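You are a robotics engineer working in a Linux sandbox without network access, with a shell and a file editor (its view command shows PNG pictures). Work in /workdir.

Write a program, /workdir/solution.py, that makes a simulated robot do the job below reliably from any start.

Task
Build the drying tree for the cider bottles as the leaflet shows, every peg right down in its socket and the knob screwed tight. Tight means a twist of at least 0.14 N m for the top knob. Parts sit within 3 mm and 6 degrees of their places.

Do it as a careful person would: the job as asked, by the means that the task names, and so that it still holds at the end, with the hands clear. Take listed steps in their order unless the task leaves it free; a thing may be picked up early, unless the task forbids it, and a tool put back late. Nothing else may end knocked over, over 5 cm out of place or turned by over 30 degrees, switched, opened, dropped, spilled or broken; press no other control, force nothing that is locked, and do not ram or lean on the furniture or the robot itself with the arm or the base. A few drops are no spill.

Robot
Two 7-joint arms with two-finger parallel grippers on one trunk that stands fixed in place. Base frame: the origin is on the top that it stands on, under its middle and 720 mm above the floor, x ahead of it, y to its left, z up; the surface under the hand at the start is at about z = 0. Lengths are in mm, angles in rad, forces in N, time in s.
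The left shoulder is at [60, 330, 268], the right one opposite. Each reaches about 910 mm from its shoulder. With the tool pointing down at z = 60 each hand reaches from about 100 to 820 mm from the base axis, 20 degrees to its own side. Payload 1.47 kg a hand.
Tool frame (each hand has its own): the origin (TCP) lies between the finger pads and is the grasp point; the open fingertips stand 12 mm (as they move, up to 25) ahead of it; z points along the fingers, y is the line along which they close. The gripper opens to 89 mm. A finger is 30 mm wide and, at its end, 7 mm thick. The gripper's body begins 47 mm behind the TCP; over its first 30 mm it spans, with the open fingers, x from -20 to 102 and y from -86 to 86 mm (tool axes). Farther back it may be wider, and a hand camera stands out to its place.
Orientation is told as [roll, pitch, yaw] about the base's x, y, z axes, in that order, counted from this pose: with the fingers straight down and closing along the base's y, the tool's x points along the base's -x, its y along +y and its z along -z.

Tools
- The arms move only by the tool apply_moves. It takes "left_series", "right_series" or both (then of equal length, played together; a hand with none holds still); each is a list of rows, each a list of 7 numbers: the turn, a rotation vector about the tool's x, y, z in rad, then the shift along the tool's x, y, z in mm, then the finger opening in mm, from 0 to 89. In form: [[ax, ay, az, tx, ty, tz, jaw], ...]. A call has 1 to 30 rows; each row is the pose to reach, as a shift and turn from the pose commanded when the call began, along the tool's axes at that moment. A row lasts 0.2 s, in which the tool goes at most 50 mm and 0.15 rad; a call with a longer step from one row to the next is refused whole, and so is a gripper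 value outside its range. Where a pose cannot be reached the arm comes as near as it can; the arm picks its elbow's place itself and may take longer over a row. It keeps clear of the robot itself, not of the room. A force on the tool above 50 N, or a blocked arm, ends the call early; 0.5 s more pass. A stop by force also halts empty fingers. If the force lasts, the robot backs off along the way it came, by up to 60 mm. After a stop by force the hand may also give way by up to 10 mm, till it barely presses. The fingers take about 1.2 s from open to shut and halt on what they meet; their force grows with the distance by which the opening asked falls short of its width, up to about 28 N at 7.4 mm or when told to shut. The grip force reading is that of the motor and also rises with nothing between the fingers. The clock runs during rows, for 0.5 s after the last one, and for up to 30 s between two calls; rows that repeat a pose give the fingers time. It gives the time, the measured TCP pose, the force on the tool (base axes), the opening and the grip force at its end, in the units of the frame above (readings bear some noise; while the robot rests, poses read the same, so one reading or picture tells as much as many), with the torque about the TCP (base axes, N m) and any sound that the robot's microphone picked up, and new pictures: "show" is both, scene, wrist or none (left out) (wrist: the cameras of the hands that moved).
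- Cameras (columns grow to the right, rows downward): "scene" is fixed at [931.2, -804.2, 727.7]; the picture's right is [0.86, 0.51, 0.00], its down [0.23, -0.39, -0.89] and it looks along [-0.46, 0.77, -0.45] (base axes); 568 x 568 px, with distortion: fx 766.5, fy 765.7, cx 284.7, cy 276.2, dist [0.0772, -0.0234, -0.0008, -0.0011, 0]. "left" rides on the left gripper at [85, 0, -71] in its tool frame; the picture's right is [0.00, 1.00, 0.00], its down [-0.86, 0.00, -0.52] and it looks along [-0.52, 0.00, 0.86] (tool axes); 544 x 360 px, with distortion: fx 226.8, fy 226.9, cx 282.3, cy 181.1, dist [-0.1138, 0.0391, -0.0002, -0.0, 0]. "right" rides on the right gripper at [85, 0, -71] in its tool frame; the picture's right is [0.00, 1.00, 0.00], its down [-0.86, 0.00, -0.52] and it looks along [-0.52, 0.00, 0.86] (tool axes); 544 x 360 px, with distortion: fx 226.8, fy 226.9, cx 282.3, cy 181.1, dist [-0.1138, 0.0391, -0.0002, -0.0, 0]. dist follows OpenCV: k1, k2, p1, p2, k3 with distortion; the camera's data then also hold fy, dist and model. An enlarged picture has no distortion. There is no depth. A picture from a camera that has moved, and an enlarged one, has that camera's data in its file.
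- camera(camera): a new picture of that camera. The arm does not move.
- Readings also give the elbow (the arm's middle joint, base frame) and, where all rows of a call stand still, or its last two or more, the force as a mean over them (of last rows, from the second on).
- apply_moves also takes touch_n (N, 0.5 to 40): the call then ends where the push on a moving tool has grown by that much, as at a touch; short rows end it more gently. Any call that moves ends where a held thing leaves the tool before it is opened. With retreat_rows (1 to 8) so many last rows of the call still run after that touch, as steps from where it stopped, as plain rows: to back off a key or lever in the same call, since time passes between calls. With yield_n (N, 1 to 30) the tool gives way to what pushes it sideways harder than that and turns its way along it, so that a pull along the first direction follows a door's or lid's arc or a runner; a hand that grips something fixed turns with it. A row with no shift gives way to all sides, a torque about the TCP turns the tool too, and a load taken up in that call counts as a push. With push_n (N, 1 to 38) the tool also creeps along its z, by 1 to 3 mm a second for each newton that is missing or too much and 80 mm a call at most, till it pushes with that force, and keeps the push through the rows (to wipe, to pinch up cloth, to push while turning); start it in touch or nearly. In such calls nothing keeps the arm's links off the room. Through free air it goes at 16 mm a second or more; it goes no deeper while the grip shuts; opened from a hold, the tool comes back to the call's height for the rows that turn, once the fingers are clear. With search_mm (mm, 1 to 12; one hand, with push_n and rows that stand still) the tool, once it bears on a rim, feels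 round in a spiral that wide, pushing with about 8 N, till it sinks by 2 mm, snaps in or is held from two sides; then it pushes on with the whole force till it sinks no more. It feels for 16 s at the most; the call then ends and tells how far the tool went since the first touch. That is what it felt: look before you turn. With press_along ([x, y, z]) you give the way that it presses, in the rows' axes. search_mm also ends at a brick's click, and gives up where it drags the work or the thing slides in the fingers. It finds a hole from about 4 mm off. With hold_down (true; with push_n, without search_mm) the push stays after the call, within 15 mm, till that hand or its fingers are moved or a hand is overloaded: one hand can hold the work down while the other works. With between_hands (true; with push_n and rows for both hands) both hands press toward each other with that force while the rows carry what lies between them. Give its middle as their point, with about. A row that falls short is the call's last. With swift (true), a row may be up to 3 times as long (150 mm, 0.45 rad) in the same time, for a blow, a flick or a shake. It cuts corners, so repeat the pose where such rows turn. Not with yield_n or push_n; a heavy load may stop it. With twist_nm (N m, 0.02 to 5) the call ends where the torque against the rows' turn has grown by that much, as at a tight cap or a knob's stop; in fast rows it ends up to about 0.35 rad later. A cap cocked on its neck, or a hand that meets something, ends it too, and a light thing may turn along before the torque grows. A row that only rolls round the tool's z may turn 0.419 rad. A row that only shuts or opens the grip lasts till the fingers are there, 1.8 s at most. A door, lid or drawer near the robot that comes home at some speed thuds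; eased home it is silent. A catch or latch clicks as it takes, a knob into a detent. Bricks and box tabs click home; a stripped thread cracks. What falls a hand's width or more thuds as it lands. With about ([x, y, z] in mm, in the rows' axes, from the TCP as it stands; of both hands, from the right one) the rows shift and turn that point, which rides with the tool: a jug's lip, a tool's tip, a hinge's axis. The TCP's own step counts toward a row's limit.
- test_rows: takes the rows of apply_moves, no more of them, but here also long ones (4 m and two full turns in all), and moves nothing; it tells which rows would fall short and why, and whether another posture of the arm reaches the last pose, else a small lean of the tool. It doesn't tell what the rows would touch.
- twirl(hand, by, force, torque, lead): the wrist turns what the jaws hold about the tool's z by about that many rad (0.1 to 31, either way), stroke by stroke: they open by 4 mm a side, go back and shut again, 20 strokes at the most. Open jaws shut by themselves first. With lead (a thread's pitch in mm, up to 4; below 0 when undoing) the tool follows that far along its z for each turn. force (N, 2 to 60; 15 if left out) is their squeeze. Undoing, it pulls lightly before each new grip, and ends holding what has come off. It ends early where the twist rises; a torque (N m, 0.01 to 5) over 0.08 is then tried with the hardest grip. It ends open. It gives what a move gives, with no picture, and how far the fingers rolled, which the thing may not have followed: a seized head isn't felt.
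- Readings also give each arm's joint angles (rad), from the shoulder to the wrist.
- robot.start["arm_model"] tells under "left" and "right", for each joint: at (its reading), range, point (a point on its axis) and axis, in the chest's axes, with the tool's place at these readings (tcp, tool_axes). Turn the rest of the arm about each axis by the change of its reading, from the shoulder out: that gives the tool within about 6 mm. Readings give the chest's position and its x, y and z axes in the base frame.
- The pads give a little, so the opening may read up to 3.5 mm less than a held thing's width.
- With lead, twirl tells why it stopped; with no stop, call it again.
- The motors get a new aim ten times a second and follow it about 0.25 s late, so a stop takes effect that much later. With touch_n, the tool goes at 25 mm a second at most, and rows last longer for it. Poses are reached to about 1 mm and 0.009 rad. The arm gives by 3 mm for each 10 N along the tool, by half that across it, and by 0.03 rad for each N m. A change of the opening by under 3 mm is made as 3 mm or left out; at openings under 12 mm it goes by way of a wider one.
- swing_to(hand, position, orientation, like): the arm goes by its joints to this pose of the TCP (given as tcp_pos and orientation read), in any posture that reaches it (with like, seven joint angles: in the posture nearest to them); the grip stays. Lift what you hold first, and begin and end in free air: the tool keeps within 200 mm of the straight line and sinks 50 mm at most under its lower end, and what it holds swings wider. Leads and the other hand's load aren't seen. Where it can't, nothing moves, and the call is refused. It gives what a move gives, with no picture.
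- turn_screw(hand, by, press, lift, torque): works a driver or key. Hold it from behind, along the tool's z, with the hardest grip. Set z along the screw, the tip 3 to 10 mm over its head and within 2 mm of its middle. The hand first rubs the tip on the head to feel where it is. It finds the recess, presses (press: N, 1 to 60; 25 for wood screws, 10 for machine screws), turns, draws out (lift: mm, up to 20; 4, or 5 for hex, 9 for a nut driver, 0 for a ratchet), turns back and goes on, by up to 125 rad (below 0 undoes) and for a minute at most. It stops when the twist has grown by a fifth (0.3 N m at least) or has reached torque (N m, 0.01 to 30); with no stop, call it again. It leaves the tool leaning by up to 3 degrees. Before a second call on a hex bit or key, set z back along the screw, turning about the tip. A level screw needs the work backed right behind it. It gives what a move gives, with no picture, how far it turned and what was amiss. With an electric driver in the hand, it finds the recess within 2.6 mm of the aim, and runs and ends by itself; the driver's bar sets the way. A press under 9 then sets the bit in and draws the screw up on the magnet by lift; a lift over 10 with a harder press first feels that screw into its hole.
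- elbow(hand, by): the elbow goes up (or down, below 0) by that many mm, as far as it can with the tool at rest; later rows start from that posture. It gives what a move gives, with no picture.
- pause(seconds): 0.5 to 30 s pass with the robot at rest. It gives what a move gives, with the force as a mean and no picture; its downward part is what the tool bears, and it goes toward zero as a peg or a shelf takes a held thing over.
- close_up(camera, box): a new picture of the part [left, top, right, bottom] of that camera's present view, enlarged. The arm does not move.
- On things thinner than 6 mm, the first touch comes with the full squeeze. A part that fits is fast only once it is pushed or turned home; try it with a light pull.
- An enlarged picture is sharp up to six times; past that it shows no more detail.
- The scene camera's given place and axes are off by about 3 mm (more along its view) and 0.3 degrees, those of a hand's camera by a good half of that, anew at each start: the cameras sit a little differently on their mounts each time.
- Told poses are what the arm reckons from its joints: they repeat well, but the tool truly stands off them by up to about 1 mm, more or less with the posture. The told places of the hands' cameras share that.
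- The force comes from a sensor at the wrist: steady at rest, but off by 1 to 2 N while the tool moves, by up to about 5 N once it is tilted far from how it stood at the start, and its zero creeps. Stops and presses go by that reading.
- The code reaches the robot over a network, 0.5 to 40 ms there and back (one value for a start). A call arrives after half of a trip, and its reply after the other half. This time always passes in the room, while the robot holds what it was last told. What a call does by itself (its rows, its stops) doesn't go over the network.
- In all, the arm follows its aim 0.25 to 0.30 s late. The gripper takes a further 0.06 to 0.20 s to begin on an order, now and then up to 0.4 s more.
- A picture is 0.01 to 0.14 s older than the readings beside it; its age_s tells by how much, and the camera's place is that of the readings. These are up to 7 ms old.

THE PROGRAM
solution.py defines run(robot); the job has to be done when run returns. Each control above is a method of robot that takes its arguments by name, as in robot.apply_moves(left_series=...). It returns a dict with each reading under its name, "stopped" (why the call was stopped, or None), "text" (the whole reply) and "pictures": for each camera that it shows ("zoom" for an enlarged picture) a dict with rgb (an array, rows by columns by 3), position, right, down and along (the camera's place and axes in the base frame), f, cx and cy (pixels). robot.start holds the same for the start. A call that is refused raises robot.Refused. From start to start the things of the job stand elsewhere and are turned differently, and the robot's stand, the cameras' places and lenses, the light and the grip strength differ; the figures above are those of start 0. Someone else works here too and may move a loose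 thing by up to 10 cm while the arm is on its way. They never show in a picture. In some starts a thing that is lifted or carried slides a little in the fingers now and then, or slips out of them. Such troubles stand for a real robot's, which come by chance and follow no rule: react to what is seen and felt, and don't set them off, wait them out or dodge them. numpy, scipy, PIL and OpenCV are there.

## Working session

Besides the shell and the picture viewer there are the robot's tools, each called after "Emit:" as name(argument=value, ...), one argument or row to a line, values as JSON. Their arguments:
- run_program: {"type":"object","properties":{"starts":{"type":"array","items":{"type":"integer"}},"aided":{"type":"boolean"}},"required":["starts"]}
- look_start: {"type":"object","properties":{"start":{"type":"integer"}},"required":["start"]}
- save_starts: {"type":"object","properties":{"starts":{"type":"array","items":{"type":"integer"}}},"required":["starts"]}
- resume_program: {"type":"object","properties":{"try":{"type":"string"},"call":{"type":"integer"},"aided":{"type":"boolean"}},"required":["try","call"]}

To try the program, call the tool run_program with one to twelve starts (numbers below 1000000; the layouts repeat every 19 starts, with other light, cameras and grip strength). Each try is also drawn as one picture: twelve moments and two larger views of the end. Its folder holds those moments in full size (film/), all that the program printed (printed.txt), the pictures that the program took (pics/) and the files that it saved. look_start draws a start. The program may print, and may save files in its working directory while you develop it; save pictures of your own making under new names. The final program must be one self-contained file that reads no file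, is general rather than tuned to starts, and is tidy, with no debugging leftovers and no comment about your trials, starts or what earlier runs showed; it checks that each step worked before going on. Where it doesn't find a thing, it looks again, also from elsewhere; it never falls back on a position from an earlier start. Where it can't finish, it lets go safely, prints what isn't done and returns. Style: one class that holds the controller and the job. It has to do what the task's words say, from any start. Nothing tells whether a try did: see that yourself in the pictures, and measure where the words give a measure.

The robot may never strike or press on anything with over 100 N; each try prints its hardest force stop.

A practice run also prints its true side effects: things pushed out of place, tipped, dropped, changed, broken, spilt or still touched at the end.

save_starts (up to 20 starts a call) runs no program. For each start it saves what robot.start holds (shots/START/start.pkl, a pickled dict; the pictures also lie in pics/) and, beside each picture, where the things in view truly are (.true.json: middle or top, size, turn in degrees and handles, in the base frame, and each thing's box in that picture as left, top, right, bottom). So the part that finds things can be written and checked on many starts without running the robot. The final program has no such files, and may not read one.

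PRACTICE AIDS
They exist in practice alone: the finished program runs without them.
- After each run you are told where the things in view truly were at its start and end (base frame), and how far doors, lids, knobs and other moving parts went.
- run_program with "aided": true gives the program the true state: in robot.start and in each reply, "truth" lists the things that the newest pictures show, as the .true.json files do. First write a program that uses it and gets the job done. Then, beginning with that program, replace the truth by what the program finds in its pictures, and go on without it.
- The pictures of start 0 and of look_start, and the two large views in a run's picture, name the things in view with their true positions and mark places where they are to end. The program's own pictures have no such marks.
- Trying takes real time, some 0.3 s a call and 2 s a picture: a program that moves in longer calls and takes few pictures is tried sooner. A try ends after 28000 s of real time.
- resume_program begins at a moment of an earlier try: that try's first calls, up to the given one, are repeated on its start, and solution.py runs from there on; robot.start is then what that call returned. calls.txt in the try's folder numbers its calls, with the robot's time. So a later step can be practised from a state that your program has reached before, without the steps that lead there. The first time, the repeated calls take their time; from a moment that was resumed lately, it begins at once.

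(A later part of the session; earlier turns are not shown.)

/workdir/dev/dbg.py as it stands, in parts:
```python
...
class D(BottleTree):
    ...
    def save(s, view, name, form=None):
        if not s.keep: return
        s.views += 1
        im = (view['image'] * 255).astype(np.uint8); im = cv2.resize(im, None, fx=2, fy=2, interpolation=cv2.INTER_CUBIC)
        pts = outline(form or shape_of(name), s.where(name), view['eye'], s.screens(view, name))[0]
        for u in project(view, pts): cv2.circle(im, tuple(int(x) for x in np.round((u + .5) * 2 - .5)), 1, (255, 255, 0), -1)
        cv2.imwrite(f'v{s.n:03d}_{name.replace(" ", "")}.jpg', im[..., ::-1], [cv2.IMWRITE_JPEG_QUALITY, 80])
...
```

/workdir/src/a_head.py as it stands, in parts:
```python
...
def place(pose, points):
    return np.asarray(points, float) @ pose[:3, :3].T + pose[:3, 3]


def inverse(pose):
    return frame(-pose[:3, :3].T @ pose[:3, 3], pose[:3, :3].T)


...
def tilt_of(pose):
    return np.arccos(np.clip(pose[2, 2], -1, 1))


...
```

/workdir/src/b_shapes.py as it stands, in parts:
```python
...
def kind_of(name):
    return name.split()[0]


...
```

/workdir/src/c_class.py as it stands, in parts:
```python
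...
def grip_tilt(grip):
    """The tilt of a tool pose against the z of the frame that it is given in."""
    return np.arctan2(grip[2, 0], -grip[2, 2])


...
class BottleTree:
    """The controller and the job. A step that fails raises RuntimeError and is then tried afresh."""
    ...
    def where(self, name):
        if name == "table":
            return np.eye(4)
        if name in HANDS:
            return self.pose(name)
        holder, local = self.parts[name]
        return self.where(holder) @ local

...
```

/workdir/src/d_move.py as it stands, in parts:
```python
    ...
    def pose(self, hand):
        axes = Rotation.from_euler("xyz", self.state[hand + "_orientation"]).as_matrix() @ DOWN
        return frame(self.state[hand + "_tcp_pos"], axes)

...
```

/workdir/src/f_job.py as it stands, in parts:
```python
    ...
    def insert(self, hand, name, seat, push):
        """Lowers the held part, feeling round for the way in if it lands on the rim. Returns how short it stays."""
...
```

```bash
cd /workdir; cat src/f_job.py src/z_run.py; cat dev/dbg.py dev/full.py dev/build.sh
```

```text
    # ------------------------------------------------------------------ handling parts

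    def lose(self, name):
        self.missing.append(self.lowest(name))
        raise RuntimeError(f"the {name} is not where it was")

    def check_load(self, hand):
        for name in self.on(hand):
            if abs(self.state[hand + "_grip_width"] - GRIPS[kind_of(name)][1]) > 4:
                self.note(name, self.where(name), "table")
                raise RuntimeError(f"the {name} slipped out of the {hand} hand")

    def holding(self, names):
        """The hand that holds one of these parts, and which; or None twice."""
        return next(((self.parts[name][0], name) for name in names if self.parts[name][0] in HANDS), (None, None))

    def pick_courses(self, name, pose, tilt):
        return [[ahead(pose, up) @ grip_on(name, tilt, roll) for up in (85, 0, 140)] for roll in ROLLS]

    def put_courses(self, name, seats, grip):
        rolls = (0, STROKE / 2, STROKE, STROKE / 2) if name == "knob" else (0,)
        return [[ahead(seat, ENTRY[kind_of(name)] + 32) @ grip, *(rolled(seat @ grip, roll) for roll in rolls),
                 ahead(seat @ grip, -85)] for seat in seats]

    def efforts(self, hand, name, poses, putting):
        """For each pose and tilt: the cost of taking the part from there, or of putting it there."""
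        courses = [course for pose in poses for tilt in TILTS for course in (
            self.put_courses(name, [rolled(pose, roll) for roll in ROLLS], grip_on(name, tilt)) if putting
            else self.pick_courses(name, pose, tilt))]
        jaw, self.jaw[hand] = self.jaw[hand], GRIPS[kind_of(name)][2]
        cost = self.postures(hand, courses, name, alone=True)[1]
        self.jaw[hand] = jaw
        return cost.reshape(len(poses), len(TILTS), -1).min(2) + 5 * np.abs(TILTS)

    def choose(self, name, seat, hands=HANDS):
        """The hand and the tilt that suit both where a part is and where it goes."""
        cost = np.array([self.efforts(hand, name, [self.where(name)], False)[0]
                         + self.efforts(hand, name, [seat], True)[0] for hand in hands])
        if cost.min() >= NO_WAY:
            raise RuntimeError(f"the {name} or its place is out of reach")
        hand, tilt = np.unravel_index(cost.argmin(), cost.shape)
        return hands[hand], TILTS[tilt]

    def better_hand(self, name, courses, extra=0.0):
        return min(HANDS, key=lambda hand: (self.postures(hand, courses, name, alone=True)[1] + extra).min()
                   - (hand == self.at_work))

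    def reach_for(self, hand, name, courses):
        """Brings the open fingers round a part. It is measured on the way down, in case it has been moved."""
        self.set_jaw(hand, GRIPS[kind_of(name)][2])
        grip = inverse(self.where(name)) @ courses[self.approach(hand, courses, name)][1]
        for up in (85, 45):
            self.move(hand, ahead(self.where(name), up) @ grip)
            if not self.sight(hand, name):
                self.lose(name)
        self.move(hand, ahead(self.where(name), 40) @ grip, settle=0)
        self.move(hand, self.where(name) @ grip, pace=5, touch_n=6)

    def fetch(self, hand, name, tilt):
        """Picks a part up."""
        height, width, _ = GRIPS[kind_of(name)]
        self.reach_for(hand, name, self.pick_courses(name, self.where(name), tilt))
        if abs(self.set_jaw(hand, 0) - width) > 3:
            raise RuntimeError(f"the fingers missed the {name}")
        held = inverse(self.pose(hand)) @ self.where(name)
        self.parts[name] = hand, shifted(held, -Y * place(held, Z * height))
        self.move(hand, shifted(self.pose(hand), 35 * self.where(name)[:3, 2]), pace=10, settle=0)
        self.move(hand, shifted(self.pose(hand), 105 * Z))

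    def carry(self, hand, name, pose):
        self.move(hand, pose @ inverse(self.parts[name][1]))

    def bring(self, hand, name, base, seats):
        """Lines the held part up just over one of the seats on the base, and returns that seat."""
        entry = ENTRY[kind_of(name)]
        for _ in range(3):
            last = self.where(base)
            courses = self.put_courses(name, [last @ seat for seat in seats], inverse(self.parts[name][1]))
            seat = seats[self.approach(hand, courses, name)]
            for _ in range(3):
                self.carry(hand, name, ahead(self.where(base) @ seat, entry + 32))
                view = self.zoom(hand, [name, base], 10)
                self.measure_load(view, hand)
                if not self.measure(view, base) or distance(last, self.where(base)) > 12:
                    break
                if distance(self.where(name), ahead(self.where(base) @ seat, entry + 32)) < 3:
                    self.carry(hand, name, ahead(self.where(base) @ seat, entry + 8))
                    return self.where(base) @ seat
            self.inspect(hand, base)
        raise RuntimeError(f"can't line up the {name} with the {base}")

    def push_down(self, hand, seat, grip, push):
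        """Goes down a seat's axis till the hand pushes so hard. Returns how far short of the seat that is."""
        self.line(hand, ahead(seat, -3 - ARM_GIVE * push) @ grip, pace=2, touch_n=push)
        return (inverse(seat @ grip) @ self.pose(hand))[2, 3] / grip[2, 2]

    def lower(self, hand, name, seat, push):
        return self.push_down(hand, seat, inverse(self.parts[name][1]), push)

    def insert(self, hand, name, seat, push):
        """Lowers the held part, feeling round for the way in if it lands on the rim. Returns how short it stays."""
        rim, short = ENTRY[kind_of(name)] - 5, self.lower(hand, name, seat, push)
        if short > rim:
            self.line(hand, self.pose(hand), push_n=10, search_mm=4, press_along=(-self.parts[name][1][:3, 2]).tolist())
            short = (inverse(seat) @ self.where(name))[2, 3]
        if short > rim:
            raise RuntimeError(f"the {name} does not go into its place")
        return short

    def release(self, hand, name, holder, pose):
        """Lets go of a part that sits at this pose and draws the hand back."""
        self.note(name, pose, holder)
        self.set_jaw(hand, GRIPS[kind_of(name)][2])
        self.move(hand, ahead(self.pose(hand), -85))

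    def set_down(self, hand, name):
        """Stands the held tier or knob on a free part of the table."""
        dish = self.where("dish")[:3, 3]
        spots = np.array([dish + share * (pose[:3, 3] - dish) for pose in self.ground.values()
                          for share in (0.6, 0.7, 0.8, 0.9, 1.0)]) * (1, 1, 0)
        room = gap_to_capsules(spots + 20 * Z, self.capsules("hull", [name])) - shape_of(name)["size"]
        spots = spots[(room > 15) & (np.linalg.norm(spots - dish, axis=1) > 140)]
        spots = spots[self.efforts(hand, name, [frame(spot) for spot in spots], False)[:, 0].argsort()[:3]]
        seats, grip = [upright(spot, roll) for spot in spots for roll in ROLLS], inverse(self.parts[name][1])
        seat = seats[self.approach(hand, [[ahead(seat, up) @ grip for up in (85, 0)] for seat in seats], name)]
        self.carry(hand, name, ahead(seat, 25))
        self.lower(hand, name, seat, 4)
        self.release(hand, name, "table", seat)

    def check_down(self, hand, name):
        """Looks whether a tier or the knob is right down on its base."""
        if not self.measure(self.zoom(hand, [name]), name, 6):
            self.inspect(hand, name)
        if abs(self.where(name)[2, 3] - self.standing(name)[2, 3]) > 2.5:
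            raise RuntimeError(f"the {name} is not right down")

    # ------------------------------------------------------------------ the job

    def get_ready(self):
        for hand in HANDS:
            self.calibrate(hand)
        self.inspect("right", "dish")

    def put_tier(self, name):
        """Sets a tier on its spigot."""
        (base, seat), hand = SEATS[name], self.holding([name])[0]
        if self.parts[name][0] != base:
            if not hand:
                hand, tilt = self.choose(name, self.where(base) @ seat)
                self.fetch(hand, name, tilt)
            seat = self.bring(hand, name, base, [rolled(seat, k * SIXTH) for k in range(6)])
            if self.insert(hand, name, seat, 10) > 4:
                raise RuntimeError(f"the {name} tier does not go on its spigot")
            self.release(hand, name, base, seat)
        self.check_down(self.at_work, name)

    def put_pegs(self, tier):
        while self.proud or self.free_sockets(tier):
            if self.proud:
                self.press_home(self.proud, tier)
            else:
                self.put_peg(tier)

    def free_sockets(self, tier):
        taken = [self.parts[peg][1] for peg in self.on(tier) if peg in PEGS]
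        return [k for k in range(6) if all(distance(socket_seat(k), peg) > 10 for peg in taken)]

    def next_peg(self, tier):
        """Shares the loose pegs out to the free sockets. Returns the hardest job on this tier: peg, socket, hand."""
        pegs = [peg for peg in PEGS if self.parts[peg][0] not in ("red", "green")]
        sockets = [(name, k) for name in ("red", "green") for k in self.free_sockets(name)]
        taking = np.array([[self.efforts(hand, peg, [self.where(peg)], False)[0] for peg in pegs] for hand in HANDS])
        parts, putting = dict(self.parts), []
        for name, k in sockets:
            if name != tier:
                self.parts.update(green=SEATS["green"], knob=SEATS["knob"])
            putting.append([self.efforts(hand, pegs[0], [self.where(name) @ socket_seat(k)], True)[0] for hand in HANDS])
        self.parts = parts
        cost = (taking[:, :, None] + np.swapaxes(putting, 0, 1)[:, None]).min(3)
        cost[HANDS.index(self.at_work)] -= 0.5
        pairs = [(i, j) for i, j in zip(*linear_sum_assignment(cost.min(0))) if sockets[j][0] == tier]
        i, j = max(pairs, key=lambda pair: cost[(slice(None), *pair)].min())
        return pegs[i], sockets[j][1], HANDS[cost[:, i, j].argmin()]

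    def put_peg(self, tier):
        """Pushes a peg into a socket as hard as the fingers can without its sliding in them."""
        hand, peg = self.holding(PEGS)
        sockets = self.free_sockets(tier)
        if not hand:
            peg, k, hand = self.next_peg(tier)
            self.fetch(hand, peg, self.choose(peg, self.where(tier) @ socket_seat(k), [hand])[1])
            sockets = [k]
        seat = self.bring(hand, peg, tier, [rolled(socket_seat(k), roll) for k in sockets for roll in ROLLS])
        if not -2.5 < self.insert(hand, peg, seat, 16) < 1.0:
            self.proud = peg
        self.release(hand, peg, tier, seat)

    def press_home(self, peg, tier):
        """Presses on a peg's top with the palm, and feels how far it still stands out."""
        palms = [palm_on_peg(tilt, roll) for tilt in TILTS for roll in ROLLS]
        seat, extra = self.where(peg), 5 * np.abs(np.repeat(TILTS, len(ROLLS)))
        courses = [[ahead(ahead(seat, 25) @ palm, -70), ahead(seat, 25) @ palm, seat @ palm] for palm in palms]
        hand = self.better_hand(peg, courses, extra)
        self.set_jaw(hand, GRIPS["peg"][2])
        palm = palms[self.approach(hand, courses, peg, extra)]
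        if not self.sight(hand, tier):
            self.lose(tier)
        seat = self.where(peg)
        for push in (28, 38):
            self.move(hand, ahead(seat, 25) @ palm)
            short = self.push_down(hand, seat, palm, push)
            self.move(hand, shifted(self.pose(hand), 30 * seat[:3, 2]))
            if short < 1.5:
                break
        self.move(hand, self.way_out)
        if not -6 < short < 2.5:
            raise RuntimeError(f"the {peg} is not right down in its socket")
        self.proud = None

    def put_knob(self):
        """Screws the knob onto the green tier's stud."""
        seat, hand = SEATS["knob"][1], self.holding(["knob"])[0]
        if self.parts["knob"][0] == "green":
            hand = self.at_work
            self.reach_for(hand, "knob", self.put_courses(
                "knob", [rolled(self.where("knob"), roll) for roll in ROLLS], grip_on("knob", 0.0)))
        else:
            if not hand:
                hand, tilt = self.choose("knob", self.where("green") @ seat)
                self.fetch(hand, "knob", tilt)
            if abs(grip_tilt(inverse(self.parts["knob"][1]))) > 0.1:
                self.set_down(hand, "knob")
                self.fetch(hand, "knob", 0.0)
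            self.lower(hand, "knob", self.bring(hand, "knob", "green", [rolled(seat, roll) for roll in ROLLS]), 4)
            self.note("knob", self.where("knob"), "green")
        self.tighten(hand)
        self.release(hand, "knob", "green", self.where("green") @ seat)
        self.check_down(hand, "knob")

    def tighten(self, hand):
        """Turns the knob stroke by stroke, following it down its thread, till it takes the full twist."""
        start, left = self.pose(hand), self.parts["knob"][1][2, 3] - TIER_H
        for strokes in range(1, 25):
            reply = self.call("twirl", hand=hand, by=STROKE, force=20, torque=KNOB_TORQUE, lead=THREAD_PITCH)
            self.jaw[hand] = reply[hand + "_grip_width"]
            if "torque asked" in reply["text"]:
                return
            self.move(hand, ahead(start, min(strokes * STROKE / (2 * np.pi) * THREAD_PITCH, left)))
        raise RuntimeError("the knob does not get tight")

    def twist_of(self, tier):
        """How far a tier is turned from its place in the tree."""
        return wrap(yaw_of(self.where(tier)) - yaw_of(self.where("dish")) - SIXTH / 2 * (tier == "red"), SIXTH)

    def centre_tiers(self):
        """Turns the tiers to the middle of their play. The green one takes the red one along."""
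        for _ in range(3):
            courses = [[ahead(rolled(self.where("green"), roll), TIER_H + up) @ frame(axes=DOWN) for up in (85, 1)]
                       for roll in ROLLS]
            hand = self.better_hand("green", courses)
            self.set_jaw(hand, GRIPS["green"][2])
            self.approach(hand, courses, "green")
            if not (self.sight(hand, "red") and self.sight(hand, "green")):
                self.lose("green")
            red = self.twist_of("red")
            if max(abs(red), abs(self.twist_of("green"))) < 0.035:
                return
            self.reach_for(hand, "green", courses)
            self.set_jaw(hand, 0)
            middle = rolled(self.pose(hand), self.twist_of("green"))
            if abs(red) > 0.02:
                self.line(hand, rolled(middle, np.sign(red) * SPIGOT_PLAY))
            self.line(hand, middle)
            self.release(hand, "green", "red", rolled(self.where("green"), -self.twist_of("green")))

    def back_out(self):
        """Takes the hand at work back to where it went in."""
        hand = self.at_work
        if self.way_out is not None:
            self.shunned.append(self.way_out)
            if not self.on(hand) and not self.jaw[hand]:
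                self.set_jaw(hand, min(89.0, self.state[hand + "_grip_width"] + 24))
            self.line(hand, self.way_out, pace=15)

    def attempt(self, step, *arguments):
        """Does a step, trying afresh after a setback. Says whether it is done."""
        for tried in range(8):
            try:
                if tried:
                    self.back_out()
                self.find([self.at_work] if self.at_work else HANDS)
                step(*arguments)
                return True
            except (RuntimeError, self.robot.Refused) as setback:
                print("Setback:", setback)
        return False

    def clear_hands(self):
        self.make_way(self.at_work, [])

    def build(self):
        steps = [("finding the parts", self.get_ready), ("the red tier", self.put_tier, "red"),
                 ("the red tier's pegs", self.put_pegs, "red"), ("the green tier", self.put_tier, "green"),
                 ("the knob", self.put_knob), ("the green tier's pegs", self.put_pegs, "green"),
                 ("centring the tiers", self.centre_tiers), ("parking the hands", self.clear_hands)]
        for i, (_, *step) in enumerate(steps):
            if not self.attempt(*step):
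                print("Not done:", ", ".join(step[0] for step in steps[i:]))
                return


def run(robot):
    BottleTree(robot).build()


import pickle, time, os
LOG = open('log.txt', 'w')
np.set_printoptions(suppress=True, precision=2, linewidth=220)
def log(*a): print(*a, file=LOG, flush=True)
TRUE = {'dish': 'drip dish', 'red': 'red tier', 'green': 'green tier', 'knob': 'top knob', 'peg': 'bottle peg'}
KEYS = ('jaw', 'mount', 'missing', 'parts', 'ground', 'at_work', 'proud', 'way_out', 'shunned')
class Halt(Exception): pass
class D(BottleTree):
    n = 0; views = 0; keep = True; halt_on_slip = False
    def __init__(s, robot, state=None):
        if 'left' not in robot.start['pictures'] or 'right' not in robot.start['pictures']:
            robot.start['pictures'] = {h: robot.camera(camera=h)['pictures'][h] for h in HANDS}
        BottleTree.__init__(s, robot)
        if state: s.__dict__.update(pickle.load(open('/workdir/runs/' + state, 'rb')))
    def dump(s): pickle.dump({k: getattr(s, k) for k in KEYS if hasattr(s, k)}, open(f'state{s.n:03d}.pkl', 'wb'))
    def call(s, control, **a):
        s.n += 1
        try: r = BottleTree.call(s, control, **a)
        except s.robot.Refused as e: log(s.n, 'REFUSED', control, str(e)[:300]); s.n -= 0; raise
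        h = a.get('hand') or ('left' if 'left_series' in a else 'right')
        if control not in ('camera', 'close_up'):
            extra = [l.replace('the force on the tool changed by as much as was asked', 'TOUCH').split('; the commanded pose')[0] for l in r['text'].split('\n') if l and not l.startswith(('left', 'right', 'chest', 't:'))]
            log(f'  {s.n}', r['t'], control[:5], h[0], {k: v for k, v in a.items() if 'series' not in k and k not in ('hand', 'like', 'orientation', 'position', 'press_along', 'lead', 'force', 'torque')} or '',
                r[h + '_tcp_pos'], r[h + '_orientation'], 'F', r[h + '_contact_force'], 'w', r[h + '_grip_width'], r[h + '_grasp_force'], str(extra)[:400] if extra else '',
                *((s.joints(h), r['stopped']) if control == 'twirl' else ()))
        return r
    def truth(s): return [(t['name'], t['centre'], t['yaw'], t['tilt']) for t in s.state.get('truth') or []]
    def err(s, name):
        k = kind_of(name); T = [t for t in s.state.get('truth') or [] if t['name'] == TRUE.get(k)]
        if not T: return ''
        mid = {'dish': 35, 'red': 67.5, 'green': 62.5, 'knob': 18, 'peg': 60}[k]; p = s.where(name); c = place(p, Z * mid)
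        t = min(T, key=lambda t: np.linalg.norm(c - t['centre']))
        y = '' if k == 'peg' else '%.1f' % np.degrees(wrap(yaw_of(p) - np.radians(t['yaw'] + 30 * (k == 'dish')), SIXTH / (1 + (k == 'knob'))))
        return f"err {c - t['centre']} yaw {y} tilt {np.degrees(tilt_of(p)):.1f}/{t['tilt']}"
    def save(s, view, name, form=None):
        if not s.keep: return
        s.views += 1
        im = (view['image'] * 255).astype(np.uint8); im = cv2.resize(im, None, fx=2, fy=2, interpolation=cv2.INTER_CUBIC)
        pts = outline(form or shape_of(name), s.where(name), view['eye'], s.screens(view, name))[0]
        for u in project(view, pts): cv2.circle(im, tuple(int(x) for x in np.round((u + .5) * 2 - .5)), 1, (255, 255, 0), -1)
        cv2.imwrite(f'v{s.n:03d}_{name.replace(" ", "")}.jpg', im[..., ::-1], [cv2.IMWRITE_JPEG_QUALITY, 80])
    def case(s, view, name, kind):
        v = dict(view, image=cv2.imencode('.png', np.round(view['image'] * 255).astype(np.uint8))[1])
        pickle.dump(dict(view=v, name=name, state={k: x for k, x in s.state.items() if k not in ('pictures', 'text', 'arm_model')}, **{k: getattr(s, k) for k in KEYS if hasattr(s, k)}, arms=s.arms), open(f'case{s.n:03d}_{kind}.pkl', 'wb'))
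    def measure(s, view, name, span=14.0, form=None):
        old = s.where(name); ok = BottleTree.measure(s, view, name, span, form); p = s.where(name)
        if not ok: s.case(view, name, 'miss')
        log(f'  {s.n} measure', name, ok, 'share %.2f' % SHARES[-1], p[:3, 3], 'yaw %.1f' % np.degrees(yaw_of(p)), 'moved', p[:3, 3] - old[:3, 3], s.err(name)); s.save(view, name, form); return ok
    def measure_lean(s, view, peg):
        r = BottleTree.measure_lean(s, view, peg); log(f'  {s.n} lean', peg, 'share %.2f' % SHARES[-1], s.err(peg)); s.save(view, peg); return r
    def measure_load(s, view, hand):
        name = s.on(hand)[0]; s.case(view, name, 'load'); old = s.parts[name][1]; ok = BottleTree.measure_load(s, view, hand); d = s.parts[name][1] @ inverse(old)
        log(f'  {s.n} load', name, ok, 'shares', np.array(SHARES[-2:]), 'slid', d[:3, 3], np.degrees(Rotation.from_matrix(d[:3, :3]).as_rotvec()), s.err(name)); s.save(view, name); return ok
    def travel(s, hand, courses, joints, cost):
        i = BottleTree.travel(s, hand, courses, joints, cost); log('  travel', hand, 'cost %.1f' % cost[i], 'posture off', abs(s.joints(hand) - joints[i, 0]).max().round(2)); return i
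    def check_load(s, hand):
        held = s.on(hand); parts = dict(s.parts)
        try: BottleTree.check_load(s, hand)
        except RuntimeError as e:
            log(s.n, 'SLIP', e, s.state['text'][-300:]); after, s.parts = s.parts, parts; s.dump(); s.parts = after
            if s.halt_on_slip:
                s.call('pause', seconds=2)
                for c in ('scene', *HANDS): s.call('camera', camera=c); log('  truth', c, s.truth())
                raise Halt(f'{e} at call {s.n - 4}')
            raise
SHARES = []
_fit = fit
def fit(*a):
    r = _fit(*a); SHARES.append(r[1]); return r
def _wrap(name):
    f = getattr(BottleTree, name)
    def g(s, *a, **k):
        log(f'{s.n} t={s.state["t"]} {name}', *[x for x in a if not isinstance(x, np.ndarray) and not isinstance(x, list)])
        if name in ('put_tier', 'put_peg', 'put_knob', 'centre_tiers', 'press_home'): s.dump()
        try: r = f(s, *a, **k)
        except RuntimeError as e: log(f'{s.n} FAIL in {name}:', e); raise
        if name == 'calibrate': log('mount', s.mount[a[0]][:3, 3], 1e3 * Rotation.from_matrix(s.mount[a[0]][:3, :3]).as_rotvec())
        if name == 'push_down': log('  short %.1f' % r)
        if name == 'centre_tiers': log('  twists', np.degrees([s.twist_of('red'), s.twist_of('green')]), s.truth()[:3])
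        return r
    setattr(D, name, g)
for _n in 'find calibrate inspect put_tier put_peg put_knob fetch bring push_down release set_down press_home tighten centre_tiers back_out'.split(): _wrap(_n)
def run(robot):
    j = D(robot); j.halt_on_slip = True; t0 = time.process_time()
    try: j.build()
    except Halt as e: print('HALT', e)
    print('calls', j.n, 't', j.state['t'], 'cpu %.0f' % (time.process_time() - t0))
#!/bin/bash
# build.sh [dbg]  -> solution.py
cd /workdir
if [ -n "$1" ]; then cat src/{a_head,b_shapes,c_class,c_kin,d_move,e_see,f_job}.py dev/dbg.py dev/$1.py > solution.py
else cat src/{a_head,b_shapes,c_class,c_kin,d_move,e_see,f_job,z_run}.py > solution.py; fi
python -m py_compile solution.py && wc -l solution.py
```

```bash
cd /workdir; ls runs/022_start24 | head -80; grep -n "put_peg\|FAIL\|short\|load peg\|lean" runs/022_start24/log.txt | cut -c1-210 | tail -50
```

```text
calls.txt
case002_miss.pkl
case003_miss.pkl
case004_miss.pkl
case005_miss.pkl
case006_miss.pkl
case007_miss.pkl
case016_miss.pkl
case062_load.pkl
case071_load.pkl
case073_load.pkl
case075_load.pkl
case094_load.pkl
case116_load.pkl
case136_load.pkl
case157_load.pkl
case180_load.pkl
case182_load.pkl
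case204_load.pkl
case224_load.pkl
case263_load.pkl
case313_load.pkl
case315_load.pkl
case343_load.pkl
case345_load.pkl
film
film.png
log.txt
pics
printed.txt
solution.py
state047.pkl
state066.pkl
state080.pkl
state099.pkl
state120.pkl
state140.pkl
state161.pkl
state186.pkl
state208.pkl
state229.pkl
state297.pkl
state319.pkl
state327.pkl
state349.pkl
state361.pkl
state371.pkl
state381.pkl
state391.pkl
state401.pkl
state411.pkl
state421.pkl
v002_rack0.jpg
v003_rack0.jpg
v004_rack0.jpg
v005_rack1.jpg
v006_rack1.jpg
v007_rack1.jpg
v009_dish.jpg
v010_red.jpg
v011_rack0.jpg
v015_green.jpg
v016_rack1.jpg
v019_knob.jpg
v020_rack1.jpg
v024_dish.jpg
v026_dish.jpg
v028_dish.jpg
v030_dish.jpg
v032_dish.jpg
v036_dish.jpg
v038_dish.jpg
v040_dish.jpg
v042_dish.jpg
v044_dish.jpg
v046_dish.jpg
v047_dish.jpg
v052_red.jpg
v054_red.jpg
v062_dish.jpg
202:  short -0.5
206:140 t=222.4 put_peg red
215:  145 lean peg 11 share 0.66 err [ 0.29 -0.61  0.33] yaw  tilt 0.3/0
218:  147 lean peg 11 share 0.61 err [ 0.26 -0.75  0.1 ] yaw  tilt 0.3/0
230:  157 load peg 11 True shares [0.62 0.67] slid [ 0.2   0.29 -0.35] [-0.15  0.12  0.  ] err [ 0.46 -0.03  0.12] yaw  tilt 34.7/35
235:  short 0.3
239:161 t=259.4 put_peg red
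250:  168 lean peg 8 share 0.64 err [-0.96  0.5   0.28] yaw  tilt 0.3/0
253:  170 lean peg 8 share 0.72 err [-1.33  1.01  0.19] yaw  tilt 0.3/0
265:  180 load peg 8 True shares [0.62 0.69] slid [-0.    0.18 -0.22] [ 0.06  0.16 -0.  ] err [-1.72  0.59  1.  ] yaw  tilt 34.4/34
268:  182 load peg 8 True shares [0.68 0.64] slid [ 0.9  -0.06 -0.9 ] [ 0.26 -0.56  0.  ] err [-1.05  1.27  0.95] yaw  tilt 34.9/35
273:  short 0.7
277:186 t=300.5 put_peg red
286:  192 lean peg 9 share 0.73 err [-1.64  1.36 -0.1 ] yaw  tilt 0.2/0
289:  194 lean peg 9 share 0.66 err [-1.43  1.55 -0.12] yaw  tilt 0.3/0
301:  204 load peg 9 True shares [0.71 0.69] slid [-0.49  0.27  0.71] [-0.37  0.05  0.  ] err [-0.56  1.31 -0.73] yaw  tilt 35.3/36
306:  short -1.3
336:  short 0.1
364:  short 4.4
392:  short 8.6
428:297 t=625.0 put_peg green
435:  301 lean peg 1 share 0.69 err [-1.63  0.43 -0.62] yaw  tilt 0.1/0
438:  303 lean peg 1 share 0.69 err [-1.69  0.59 -0.56] yaw  tilt 0.1/0
450:  313 load peg 1 True shares [0.71 0.82] slid [-5.24  0.74  3.7 ] [ 0.23  2.38 -0.14] err [-2.24  5.64 -0.8 ] yaw  tilt 33.5/35
453:  315 load peg 1 True shares [0.81 0.81] slid [ 0.28  0.16 -0.62] [ 0.12 -0.08 -0.04] err [-1.77  5.42 -1.01] yaw  tilt 35.2/37
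458:  short -3.6
470:  short -2.8
474:327 t=673.1 put_peg green
483:  333 lean peg 0 share 0.82 err [-1.96 -0.5  -0.9 ] yaw  tilt 0.4/0
486:  335 lean peg 0 share 0.76 err [-1.33  0.17 -0.74] yaw  tilt 0.3/0
496:  343 load peg 0 True shares [0.55 0.74] slid [-5.14 -0.85  3.13] [-0.11  6.11 -0.01] err [-3.13 -0.26 -4.06] yaw  tilt 29.0/35
499:  345 load peg 0 True shares [0.8  0.71] slid [-1.03 -0.02  0.74] [-0.13 -0.87 -0.12] err [-4.79 -0.62 -4.6 ] yaw  tilt 35.8/41
504:  short 9.5
516:  short 9.3
522:  short -28.9
525:360 FAIL in press_home: the peg 0 is not right down in its socket
539:  short -21.7
542:370 FAIL in press_home: the peg 0 is not right down in its socket
556:  short -21.4
559:380 FAIL in press_home: the peg 0 is not right down in its socket
573:  short -21.9
576:390 FAIL in press_home: the peg 0 is not right down in its socket
590:  short -22.0
593:400 FAIL in press_home: the peg 0 is not right down in its socket
607:  short -22.4
610:410 FAIL in press_home: the peg 0 is not right down in its socket
624:  short -22.2
627:420 FAIL in press_home: the peg 0 is not right down in its socket
641:  short -22.6
644:430 FAIL in press_home: the peg 0 is not right down in its socket
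```

```bash
cd /workdir; sed -n 426,526p runs/022_start24/log.txt | cut -c1-230; cat dev/mont.py
```

```text
  297 measure knob True share 0.91 [413.77  66.73 280.24] yaw -42.5 moved [-0.03  0.06  0.17] err [-1.17  0.74  0.24] yaw -0.5 tilt 0.2/0
297 t=625.0 find
297 t=625.0 put_peg green
297 t=625.0 fetch left peg 1 0.0
  298 630.1 apply l  [415.2, 67.0, 403.0] [0.005, -0.003, 1.098] F [0.3, -0.3, -0.2] w 35.6 0.1 
  299 631.9 swing l  [495.5, 365.6, 196.5] [0.0, 0.002, 2.548] F [0.1, -0.5, -0.2] w 35.6 0.1 
  travel left cost 1.6 posture off 0.11
  300 632.8 apply l  [495.4, 364.8, 196.4] [0.002, 0.002, 2.548] F [0.2, -0.4, -0.2] w 35.6 0.0 
  301 measure rack 0 True share 0.83 [553.37 365.01  -0.61] yaw 26.1 moved [-0.15  0.13 -1.01] 
  301 lean peg 1 share 0.69 err [-1.63  0.43 -0.62] yaw  tilt 0.1/0
  302 634.2 apply l  [495.5, 365.9, 155.1] [-0.002, -0.009, 2.557] F [0.3, -0.2, -0.2] w 35.6 0.0 
  303 measure rack 0 True share 0.79 [553.27 365.24  -0.59] yaw 26.2 moved [-0.1   0.23  0.02] 
  303 lean peg 1 share 0.69 err [-1.69  0.59 -0.56] yaw  tilt 0.1/0
  304 635.1 apply l  [495.4, 365.5, 151.0] [0.0, 0.003, 2.548] F [0.2, -0.1, -0.3] w 35.6 0.0 
  305 637.6 apply l {'touch_n': 6} [495.8, 365.1, 109.9] [0.0, -0.005, 2.548] F [0.6, 0.3, -0.1] w 35.6 0.0 
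  306 639.2 apply l  [495.9, 365.3, 109.9] [0.0, -0.005, 2.548] F [0.2, -0.2, -0.3] w 12.0 27.9 
  307 640.5 apply l  [495.5, 365.3, 144.6] [0.0, -0.005, 2.548] F [-0.1, -0.1, -0.6] w 12.0 28.3 
  308 642.0 apply l  [495.1, 365.2, 250.5] [0.0, -0.005, 2.548] F [0.4, 0.0, -0.5] w 12.0 27.7 
308 t=642.0 bring left peg 1 green
  309 644.3 swing l  [476.9, 255.5, 578.3] [-0.286, 0.363, 2.498] F [0.1, 0.0, -0.4] w 12.0 28.4 
  310 645.5 swing l  [504.3, 121.0, 505.9] [-0.422, 0.019, 2.312] F [0.2, 0.3, -1.1] w 12.0 27.9 
  311 646.8 swing l  [401.9, -57.8, 319.6] [-0.337, -0.522, 2.08] F [0.5, 0.1, -0.3] w 12.0 27.7 
  travel left cost 1.4 posture off 0.03
  312 648.5 apply l  [400.0, -56.9, 322.6] [-0.34, -0.529, 2.08] F [-0.1, -0.4, -0.7] w 12.0 28.2 
  313 load peg 1 True shares [0.71 0.82] slid [-5.24  0.74  3.7 ] [ 0.23  2.38 -0.14] err [-2.24  5.64 -0.8 ] yaw  tilt 33.5/35
  313 measure green True share 0.83 [414.17  66.76 165.13] yaw -42.7 moved [ 0.35 -0.21  0.06] err [-0.98  0.69 -0.37] yaw 0.3 tilt 0.2/0
  314 649.8 apply l  [388.8, -60.5, 322.1] [-0.337, -0.565, 1.969] F [0.0, -0.4, -0.5] w 12.0 27.9 
  315 load peg 1 True shares [0.81 0.81] slid [ 0.28  0.16 -0.62] [ 0.12 -0.08 -0.04] err [-1.77  5.42 -1.01] yaw  tilt 35.2/37
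  315 measure green True share 0.83 [414.38  66.31 165.24] yaw -42.8 moved [ 0.21 -0.45  0.12] err [-0.75  0.4  -0.26] yaw 0.2 tilt 0.1/0
  316 651.2 apply l  [391.9, -47.3, 302.6] [-0.337, -0.562, 1.969] F [0.0, -0.5, -0.7] w 12.0 27.6 
316 t=651.2 push_down left 16
  317 657.2 apply l {'touch_n': 16} [397.6, -24.7, 270.1] [-0.335, -0.555, 1.97] F [-0.4, -0.9, 0.5] w 12.0 27.7 ['stopped in row 27 (left hand): TOUCH']
  short -3.6
317 t=657.2 release left peg 1 green
  318 658.8 apply l  [397.6, -24.7, 270.1] [-0.335, -0.555, 1.97] F [-0.1, -0.2, -0.6] w 35.6 0.1 
  319 660.1 apply l  [387.5, -74.4, 338.2] [-0.335, -0.553, 1.97] F [-0.3, -0.2, -0.6] w 35.6 0.1 
319 t=660.1 press_home peg 1 green
  320 661.2 apply l  [387.7, -74.1, 337.9] [-0.335, -0.555, 1.971] F [-0.2, -0.2, -0.7] w 35.6 0.0 
  321 662.6 swing l  [385.6, -56.3, 324.9] [-0.335, -0.522, 1.962] F [-0.1, -0.3, -0.6] w 35.6 0.0 
  travel left cost 0.4 posture off 0.0
  322 measure green True share 0.90 [414.21  66.68 165.22] yaw -41.1 moved [-0.16  0.37 -0.02] err [-0.73  0.69 -0.28] yaw -0.1 tilt 0.1/0
  323 664.2 apply l  [398.4, -18.5, 268.6] [-0.335, -0.518, 1.991] F [-0.3, -0.2, -0.6] w 35.6 0.0 
323 t=664.2 push_down left 28
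  324 669.9 apply l {'touch_n': 28} [401.3, -4.2, 244.3] [-0.337, -0.492, 1.98] F [-2.7, -14.6, 21.5] w 35.6 0.0 
  short -2.8
  325 670.9 apply l  [399.9, -9.3, 253.6] [-0.339, -0.517, 1.99] F [-0.3, -0.1, -0.4] w 35.6 0.0 
  326 671.8 apply l  [398.1, -20.8, 268.9] [-0.342, -0.492, 1.983] F [-0.2, -0.2, -0.5] w 35.6 0.0 
  327 673.1 apply l  [386.6, -56.6, 325.5] [-0.335, -0.515, 1.96] F [-0.4, -0.3, -0.5] w 35.6 0.0 
327 t=673.1 put_peg green
327 t=673.1 fetch left peg 0 0.3
  328 677.0 apply l  [386.7, -56.5, 325.6] [-0.335, -0.515, 1.96] F [-0.5, -0.3, -0.6] w 35.6 0.1 
  329 678.4 swing l  [459.5, -22.6, 589.1] [-0.412, 0.524, 2.299] F [0.2, -0.1, -0.6] w 35.6 0.2 
  330 679.8 swing l  [610.0, 46.8, 476.6] [0.187, 0.59, -2.946] F [0.2, 0.3, 0.1] w 35.6 0.0 
  331 681.4 swing l  [517.6, 319.1, 195.8] [0.0, 0.302, -2.159] F [0.0, 0.0, -0.3] w 35.6 0.0 
  travel left cost 0.2 posture off 0.07
  332 682.4 apply l  [518.1, 318.8, 195.7] [-0.002, 0.302, -2.163] F [-0.1, 0.0, -0.6] w 35.6 0.0 
  333 measure rack 0 True share 0.80 [553.14 365.15  -0.87] yaw 26.1 moved [-0.13 -0.09 -0.27] 
  333 lean peg 0 share 0.82 err [-1.96 -0.5  -0.9 ] yaw  tilt 0.4/0
  334 683.7 apply l  [518.3, 317.9, 154.6] [-0.002, 0.302, -2.163] F [0.0, -0.4, -0.3] w 35.6 0.1 
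  335 measure rack 0 True share 0.81 [553.56 365.26  -0.7 ] yaw 26.1 moved [0.42 0.11 0.16] 
  335 lean peg 0 share 0.76 err [-1.33  0.17 -0.74] yaw  tilt 0.3/0
  336 684.6 apply l  [519.6, 320.0, 150.6] [-0.002, 0.29, -2.162] F [-0.1, -0.3, -0.4] w 35.6 0.1 
  337 687.1 apply l {'touch_n': 6} [518.7, 319.2, 109.9] [-0.004, 0.29, -2.162] F [0.1, -0.2, -0.4] w 35.6 0.1 
  338 688.7 apply l  [518.6, 319.1, 109.9] [-0.002, 0.302, -2.162] F [-0.2, -0.1, -0.2] w 12.0 27.8 
  339 690.0 apply l  [518.6, 318.9, 145.3] [-0.007, 0.297, -2.164] F [-0.2, -0.2, -0.8] w 12.0 28.0 
  340 691.5 apply l  [518.5, 319.3, 250.3] [-0.004, 0.299, -2.164] F [-0.2, -0.2, -0.9] w 12.0 28.1 
340 t=691.5 bring left peg 0 green
  341 693.3 swing l  [531.8, 106.7, 322.5] [0.002, -0.307, -2.81] F [0.3, -0.3, -0.6] w 12.0 28.4 
  travel left cost 1.4 posture off 0.0
  342 694.2 apply l  [531.8, 106.9, 322.6] [0.0, -0.305, -2.808] F [0.3, -0.3, -0.6] w 12.0 27.7 
  343 load peg 0 True shares [0.55 0.74] slid [-5.14 -0.85  3.13] [-0.11  6.11 -0.01] err [-3.13 -0.26 -4.06] yaw  tilt 29.0/35
  343 measure green True share 0.80 [413.67  66.64 165.69] yaw -40.0 moved [-0.54 -0.04  0.46] err [-1.29  0.54  0.19] yaw 0.0 tilt 0.1/0
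  344 695.5 apply l  [535.6, 110.8, 322.8] [-0.007, -0.409, -2.791] F [0.1, -0.4, -0.2] w 12.0 27.9 
  345 load peg 0 True shares [0.8  0.71] slid [-1.03 -0.02  0.74] [-0.13 -0.87 -0.12] err [-4.79 -0.62 -4.6 ] yaw  tilt 35.8/41
  345 measure green True share 0.84 [413.47  66.5  165.67] yaw -40.0 moved [-0.2  -0.13 -0.01] err [-1.3   0.63  0.17] yaw 0.0 tilt 0.2/0
  346 696.9 apply l  [524.5, 105.8, 303.9] [-0.005, -0.398, -2.792] F [0.3, -0.7, -0.5] w 12.0 28.0 
346 t=696.9 push_down left 16
  347 701.0 apply l {'touch_n': 16} [511.1, 102.4, 281.5] [-0.007, -0.389, -2.787] F [2.1, 1.0, 0.3] w 12.0 28.1 ['stopped in row 18 (left hand): TOUCH']
  short 9.5
347 t=701.0 release left peg 0 green
  348 702.6 apply l  [510.3, 100.8, 281.4] [0.0, -0.398, -2.791] F [0.2, -0.4, -0.3] w 35.6 0.0 
  349 703.9 apply l  [541.3, 111.6, 360.6] [0.002, -0.398, -2.791] F [0.3, -0.3, -0.4] w 35.6 0.0 
349 t=703.9 press_home peg 0 green
  350 705.1 apply l  [541.2, 111.5, 360.1] [0.0, -0.398, -2.791] F [0.3, -0.3, -0.4] w 35.6 0.1 
  351 706.2 swing l  [532.9, 109.7, 325.8] [-0.002, -0.616, -2.791] F [1.0, -0.1, -0.8] w 35.6 0.0 
  travel left cost 0.4 posture off 0.03
  352 measure green True share 0.82 [413.72  66.91 165.03] yaw -36.8 moved [ 0.25  0.4  -0.64] err [-1.29  0.74 -0.47] yaw 0.2 tilt 0.2/0
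  353 707.9 apply l  [492.3, 101.1, 267.5] [0.0, -0.613, -2.735] F [0.3, -0.6, 0.0] w 35.6 0.1 
353 t=707.9 push_down left 28
  354 712.7 apply l {'touch_n': 28} [487.6, 98.0, 253.2] [0.021, -0.558, -2.738] F [3.1, 0.3, 3.2] w 35.6 0.0 ['stopped in row 21 (left hand): TOUCH']
  short 9.3
  355 713.8 apply l  [502.1, 104.7, 275.5] [0.017, -0.565, -2.735] F [0.2, -0.5, -0.1] w 35.6 0.0 
  356 714.7 apply l  [504.3, 105.0, 277.9] [0.021, -0.558, -2.737] F [0.4, -0.4, -0.3] w 35.6 0.0 
  357 715.6 apply l  [492.3, 100.6, 268.2] [0.001, -0.615, -2.74] F [0.4, -0.5, -0.2] w 35.6 0.1 
357 t=715.6 push_down left 38
  358 721.9 apply l {'touch_n': 38} [464.8, 88.5, 223.8] [-0.005, -0.602, -2.731] F [1.0, -0.2, 1.7] w 35.6 0.1 
  short -28.9
  359 722.9 apply l  [480.5, 95.2, 247.7] [-0.005, -0.606, -2.73] F [0.4, -0.5, -0.4] w 35.6 0.0 
  360 724.4 apply l  [533.3, 109.8, 325.1] [-0.003, -0.616, -2.787] F [0.3, -0.5, -0.3] w 35.6 0.1 
360 FAIL in press_home: the peg 0 is not right down in its socket
360 t=724.4 back_out
import sys,pickle
from PIL import Image
def mont(ims,cols,out,scale=1):
    ims=[Image.fromarray(i) if not isinstance(i,Image.Image) else i for i in ims]
    if scale!=1: ims=[i.resize((int(i.size[0]*scale),int(i.size[1]*scale)),Image.LANCZOS) for i in ims]
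    W=max(i.size[0] for i in ims);H=max(i.size[1] for i in ims)
    m=Image.new('RGB',(W*cols,H*((len(ims)+cols-1)//cols)))
    for j,i in enumerate(ims): m.paste(i,((j%cols)*W,(j//cols)*H))
    m.save(out)
if __name__=='__main__':
    ims=[]
    for f in sys.argv[3:]:
        if f.endswith('.pkl'):
            d=pickle.load(open(f,'rb')); ims.append(d.get('zoom',d['pic'])['rgb'])
        else: ims.append(Image.open(f).convert('RGB'))
    mont(ims,int(sys.argv[2]),sys.argv[1])
```

```bash
cd /workdir/runs/022_start24; python ../../dev/mont.py ../../tmp/m.png 2 v313_peg1.jpg v343_peg0.jpg v345_peg0.jpg v157_peg11.jpg; python -c "
from PIL import Image; im=Image.open('../../tmp/m.png'); print(im.size); im.resize((1600,int(1600*im.size[1]/im.size[0]))).save('../../tmp/m.png')"
```

```text
(2176, 1432)
```

View /workdir/tmp/m.png

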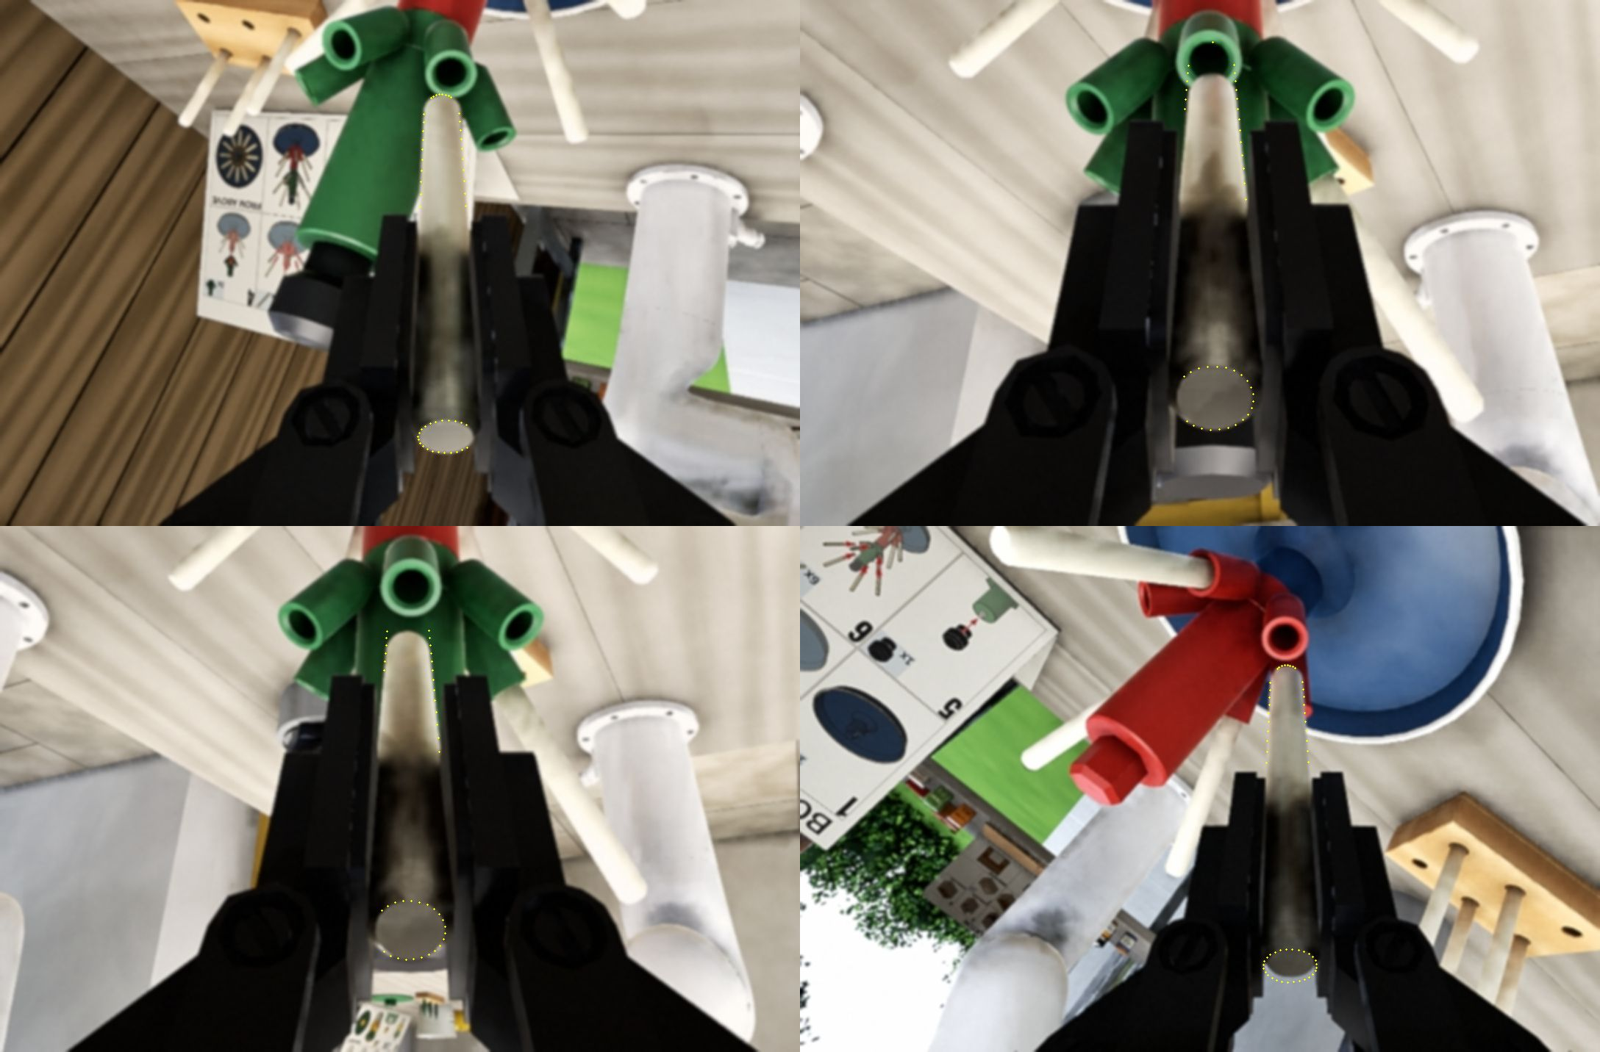

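```bash
cd /workdir; cat dev/lib.py; ls runs/022_*/case*_load.pkl | wc -l; cat > dev/t_load.py <<'E'
import sys, glob, pickle
sys.path.insert(0,'/workdir/dev')
from lib import *
def load(f):
    c=pickle.load(open(f,'rb')); j=BottleTree.__new__(BottleTree); j.__dict__.update({k:v for k,v in c.items() if k not in('view','name')})
    v=dict(c['view']); v['image']=cv2.imdecode(v['image'],-1).astype(np.float32)/255
    return j,v,c['name']
def true_centre(j,name):
    k=kind_of(name); N={'red':'red tier','green':'green tier','knob':'top knob','peg':'bottle peg'}[k]
    mid={'red':67.5,'green':62.5,'knob':18,'peg':60}[k]; c=place(j.where(name),Z*mid)
    t=min([t for t in j.state['truth'] if t['name']==N],key=lambda t:np.linalg.norm(c-t['centre']))
    return c-t['centre'], np.degrees(tilt_of(j.where(name)))-t['tilt']
if __name__=='__main__':
    ims=[]
    for f in sorted(glob.glob('runs/022_*/case*_load.pkl')):
        j,v,n=load(f)
        if kind_of(n)!='peg': continue
        e,dt=true_centre(j,n); tool=j.pose(v['camera'])
        print(f[14:-9],n,'tilt %.1f'%grip_tilt(inverse(j.parts[n][1])),np.round(e@tool[:3,:3],1),'%.1f'%dt)
E
python dev/t_load.py | paste - - | column -t | cut -c1-200
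```

```text
import pickle,json,time,sys,glob,os
ORDER='a_head b_shapes c_class c_kin d_move e_see f_job'.split()
exec(compile(''.join(open(f'/workdir/src/{n}.py').read() for n in ORDER),'lib_src','exec'))
sys.path.insert(0,'/workdir/dev'); from mont import mont
np.set_printoptions(suppress=True,precision=2,linewidth=200)
class Rb:
    class Refused(Exception): pass
def truth_of(i):
    T={}
    for cam in('scene','left','right'):
        for t in json.load(open(f'/workdir/shots/{i}/pics/000_{cam}.true.json'))['things']: T[t['name'],tuple(t['centre'])]=t
    return list(T.values())
def true_poses(T):
    out={}
    for n,m in(('dish','drip dish'),('red','red tier'),('green','green tier'),('knob','top knob')):
        for t in T:
            if t['name']==m: out[n]=upright((*t['centre'][:2],t['foot_top_z'][0]),np.radians(t['yaw']+(30 if n=='dish' else 0)))
    pegs=[t for t in T if t['name']=='bottle peg']
    if len(pegs)==12:
        pegs.sort(key=lambda t:t['centre'][0]+2*t['centre'][1])
        for k in(0,1):
            g=pegs[6*k:6*k+6]; out[f'rack {k}']=upright(np.mean([t['centre'] for t in g],0)*(1,1,0),np.radians(g[0]['yaw']))
    return out
def mk(i,cls=None):
    r=Rb(); r.start=pickle.load(open(f'/workdir/shots/{i}/start.pkl','rb')); return (cls or BottleTree)(r)
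def draw(view,pts,s=2,col=(255,255,0),im=None):
    if im is None: im=cv2.resize((view['image']*255).astype(np.uint8),None,fx=s,fy=s,interpolation=cv2.INTER_CUBIC)
    for u in project(view,pts): cv2.circle(im,tuple(int(x) for x in np.round((u+.5)*s-.5)),1,col,-1)
    return im
88bash: column: command not found
```

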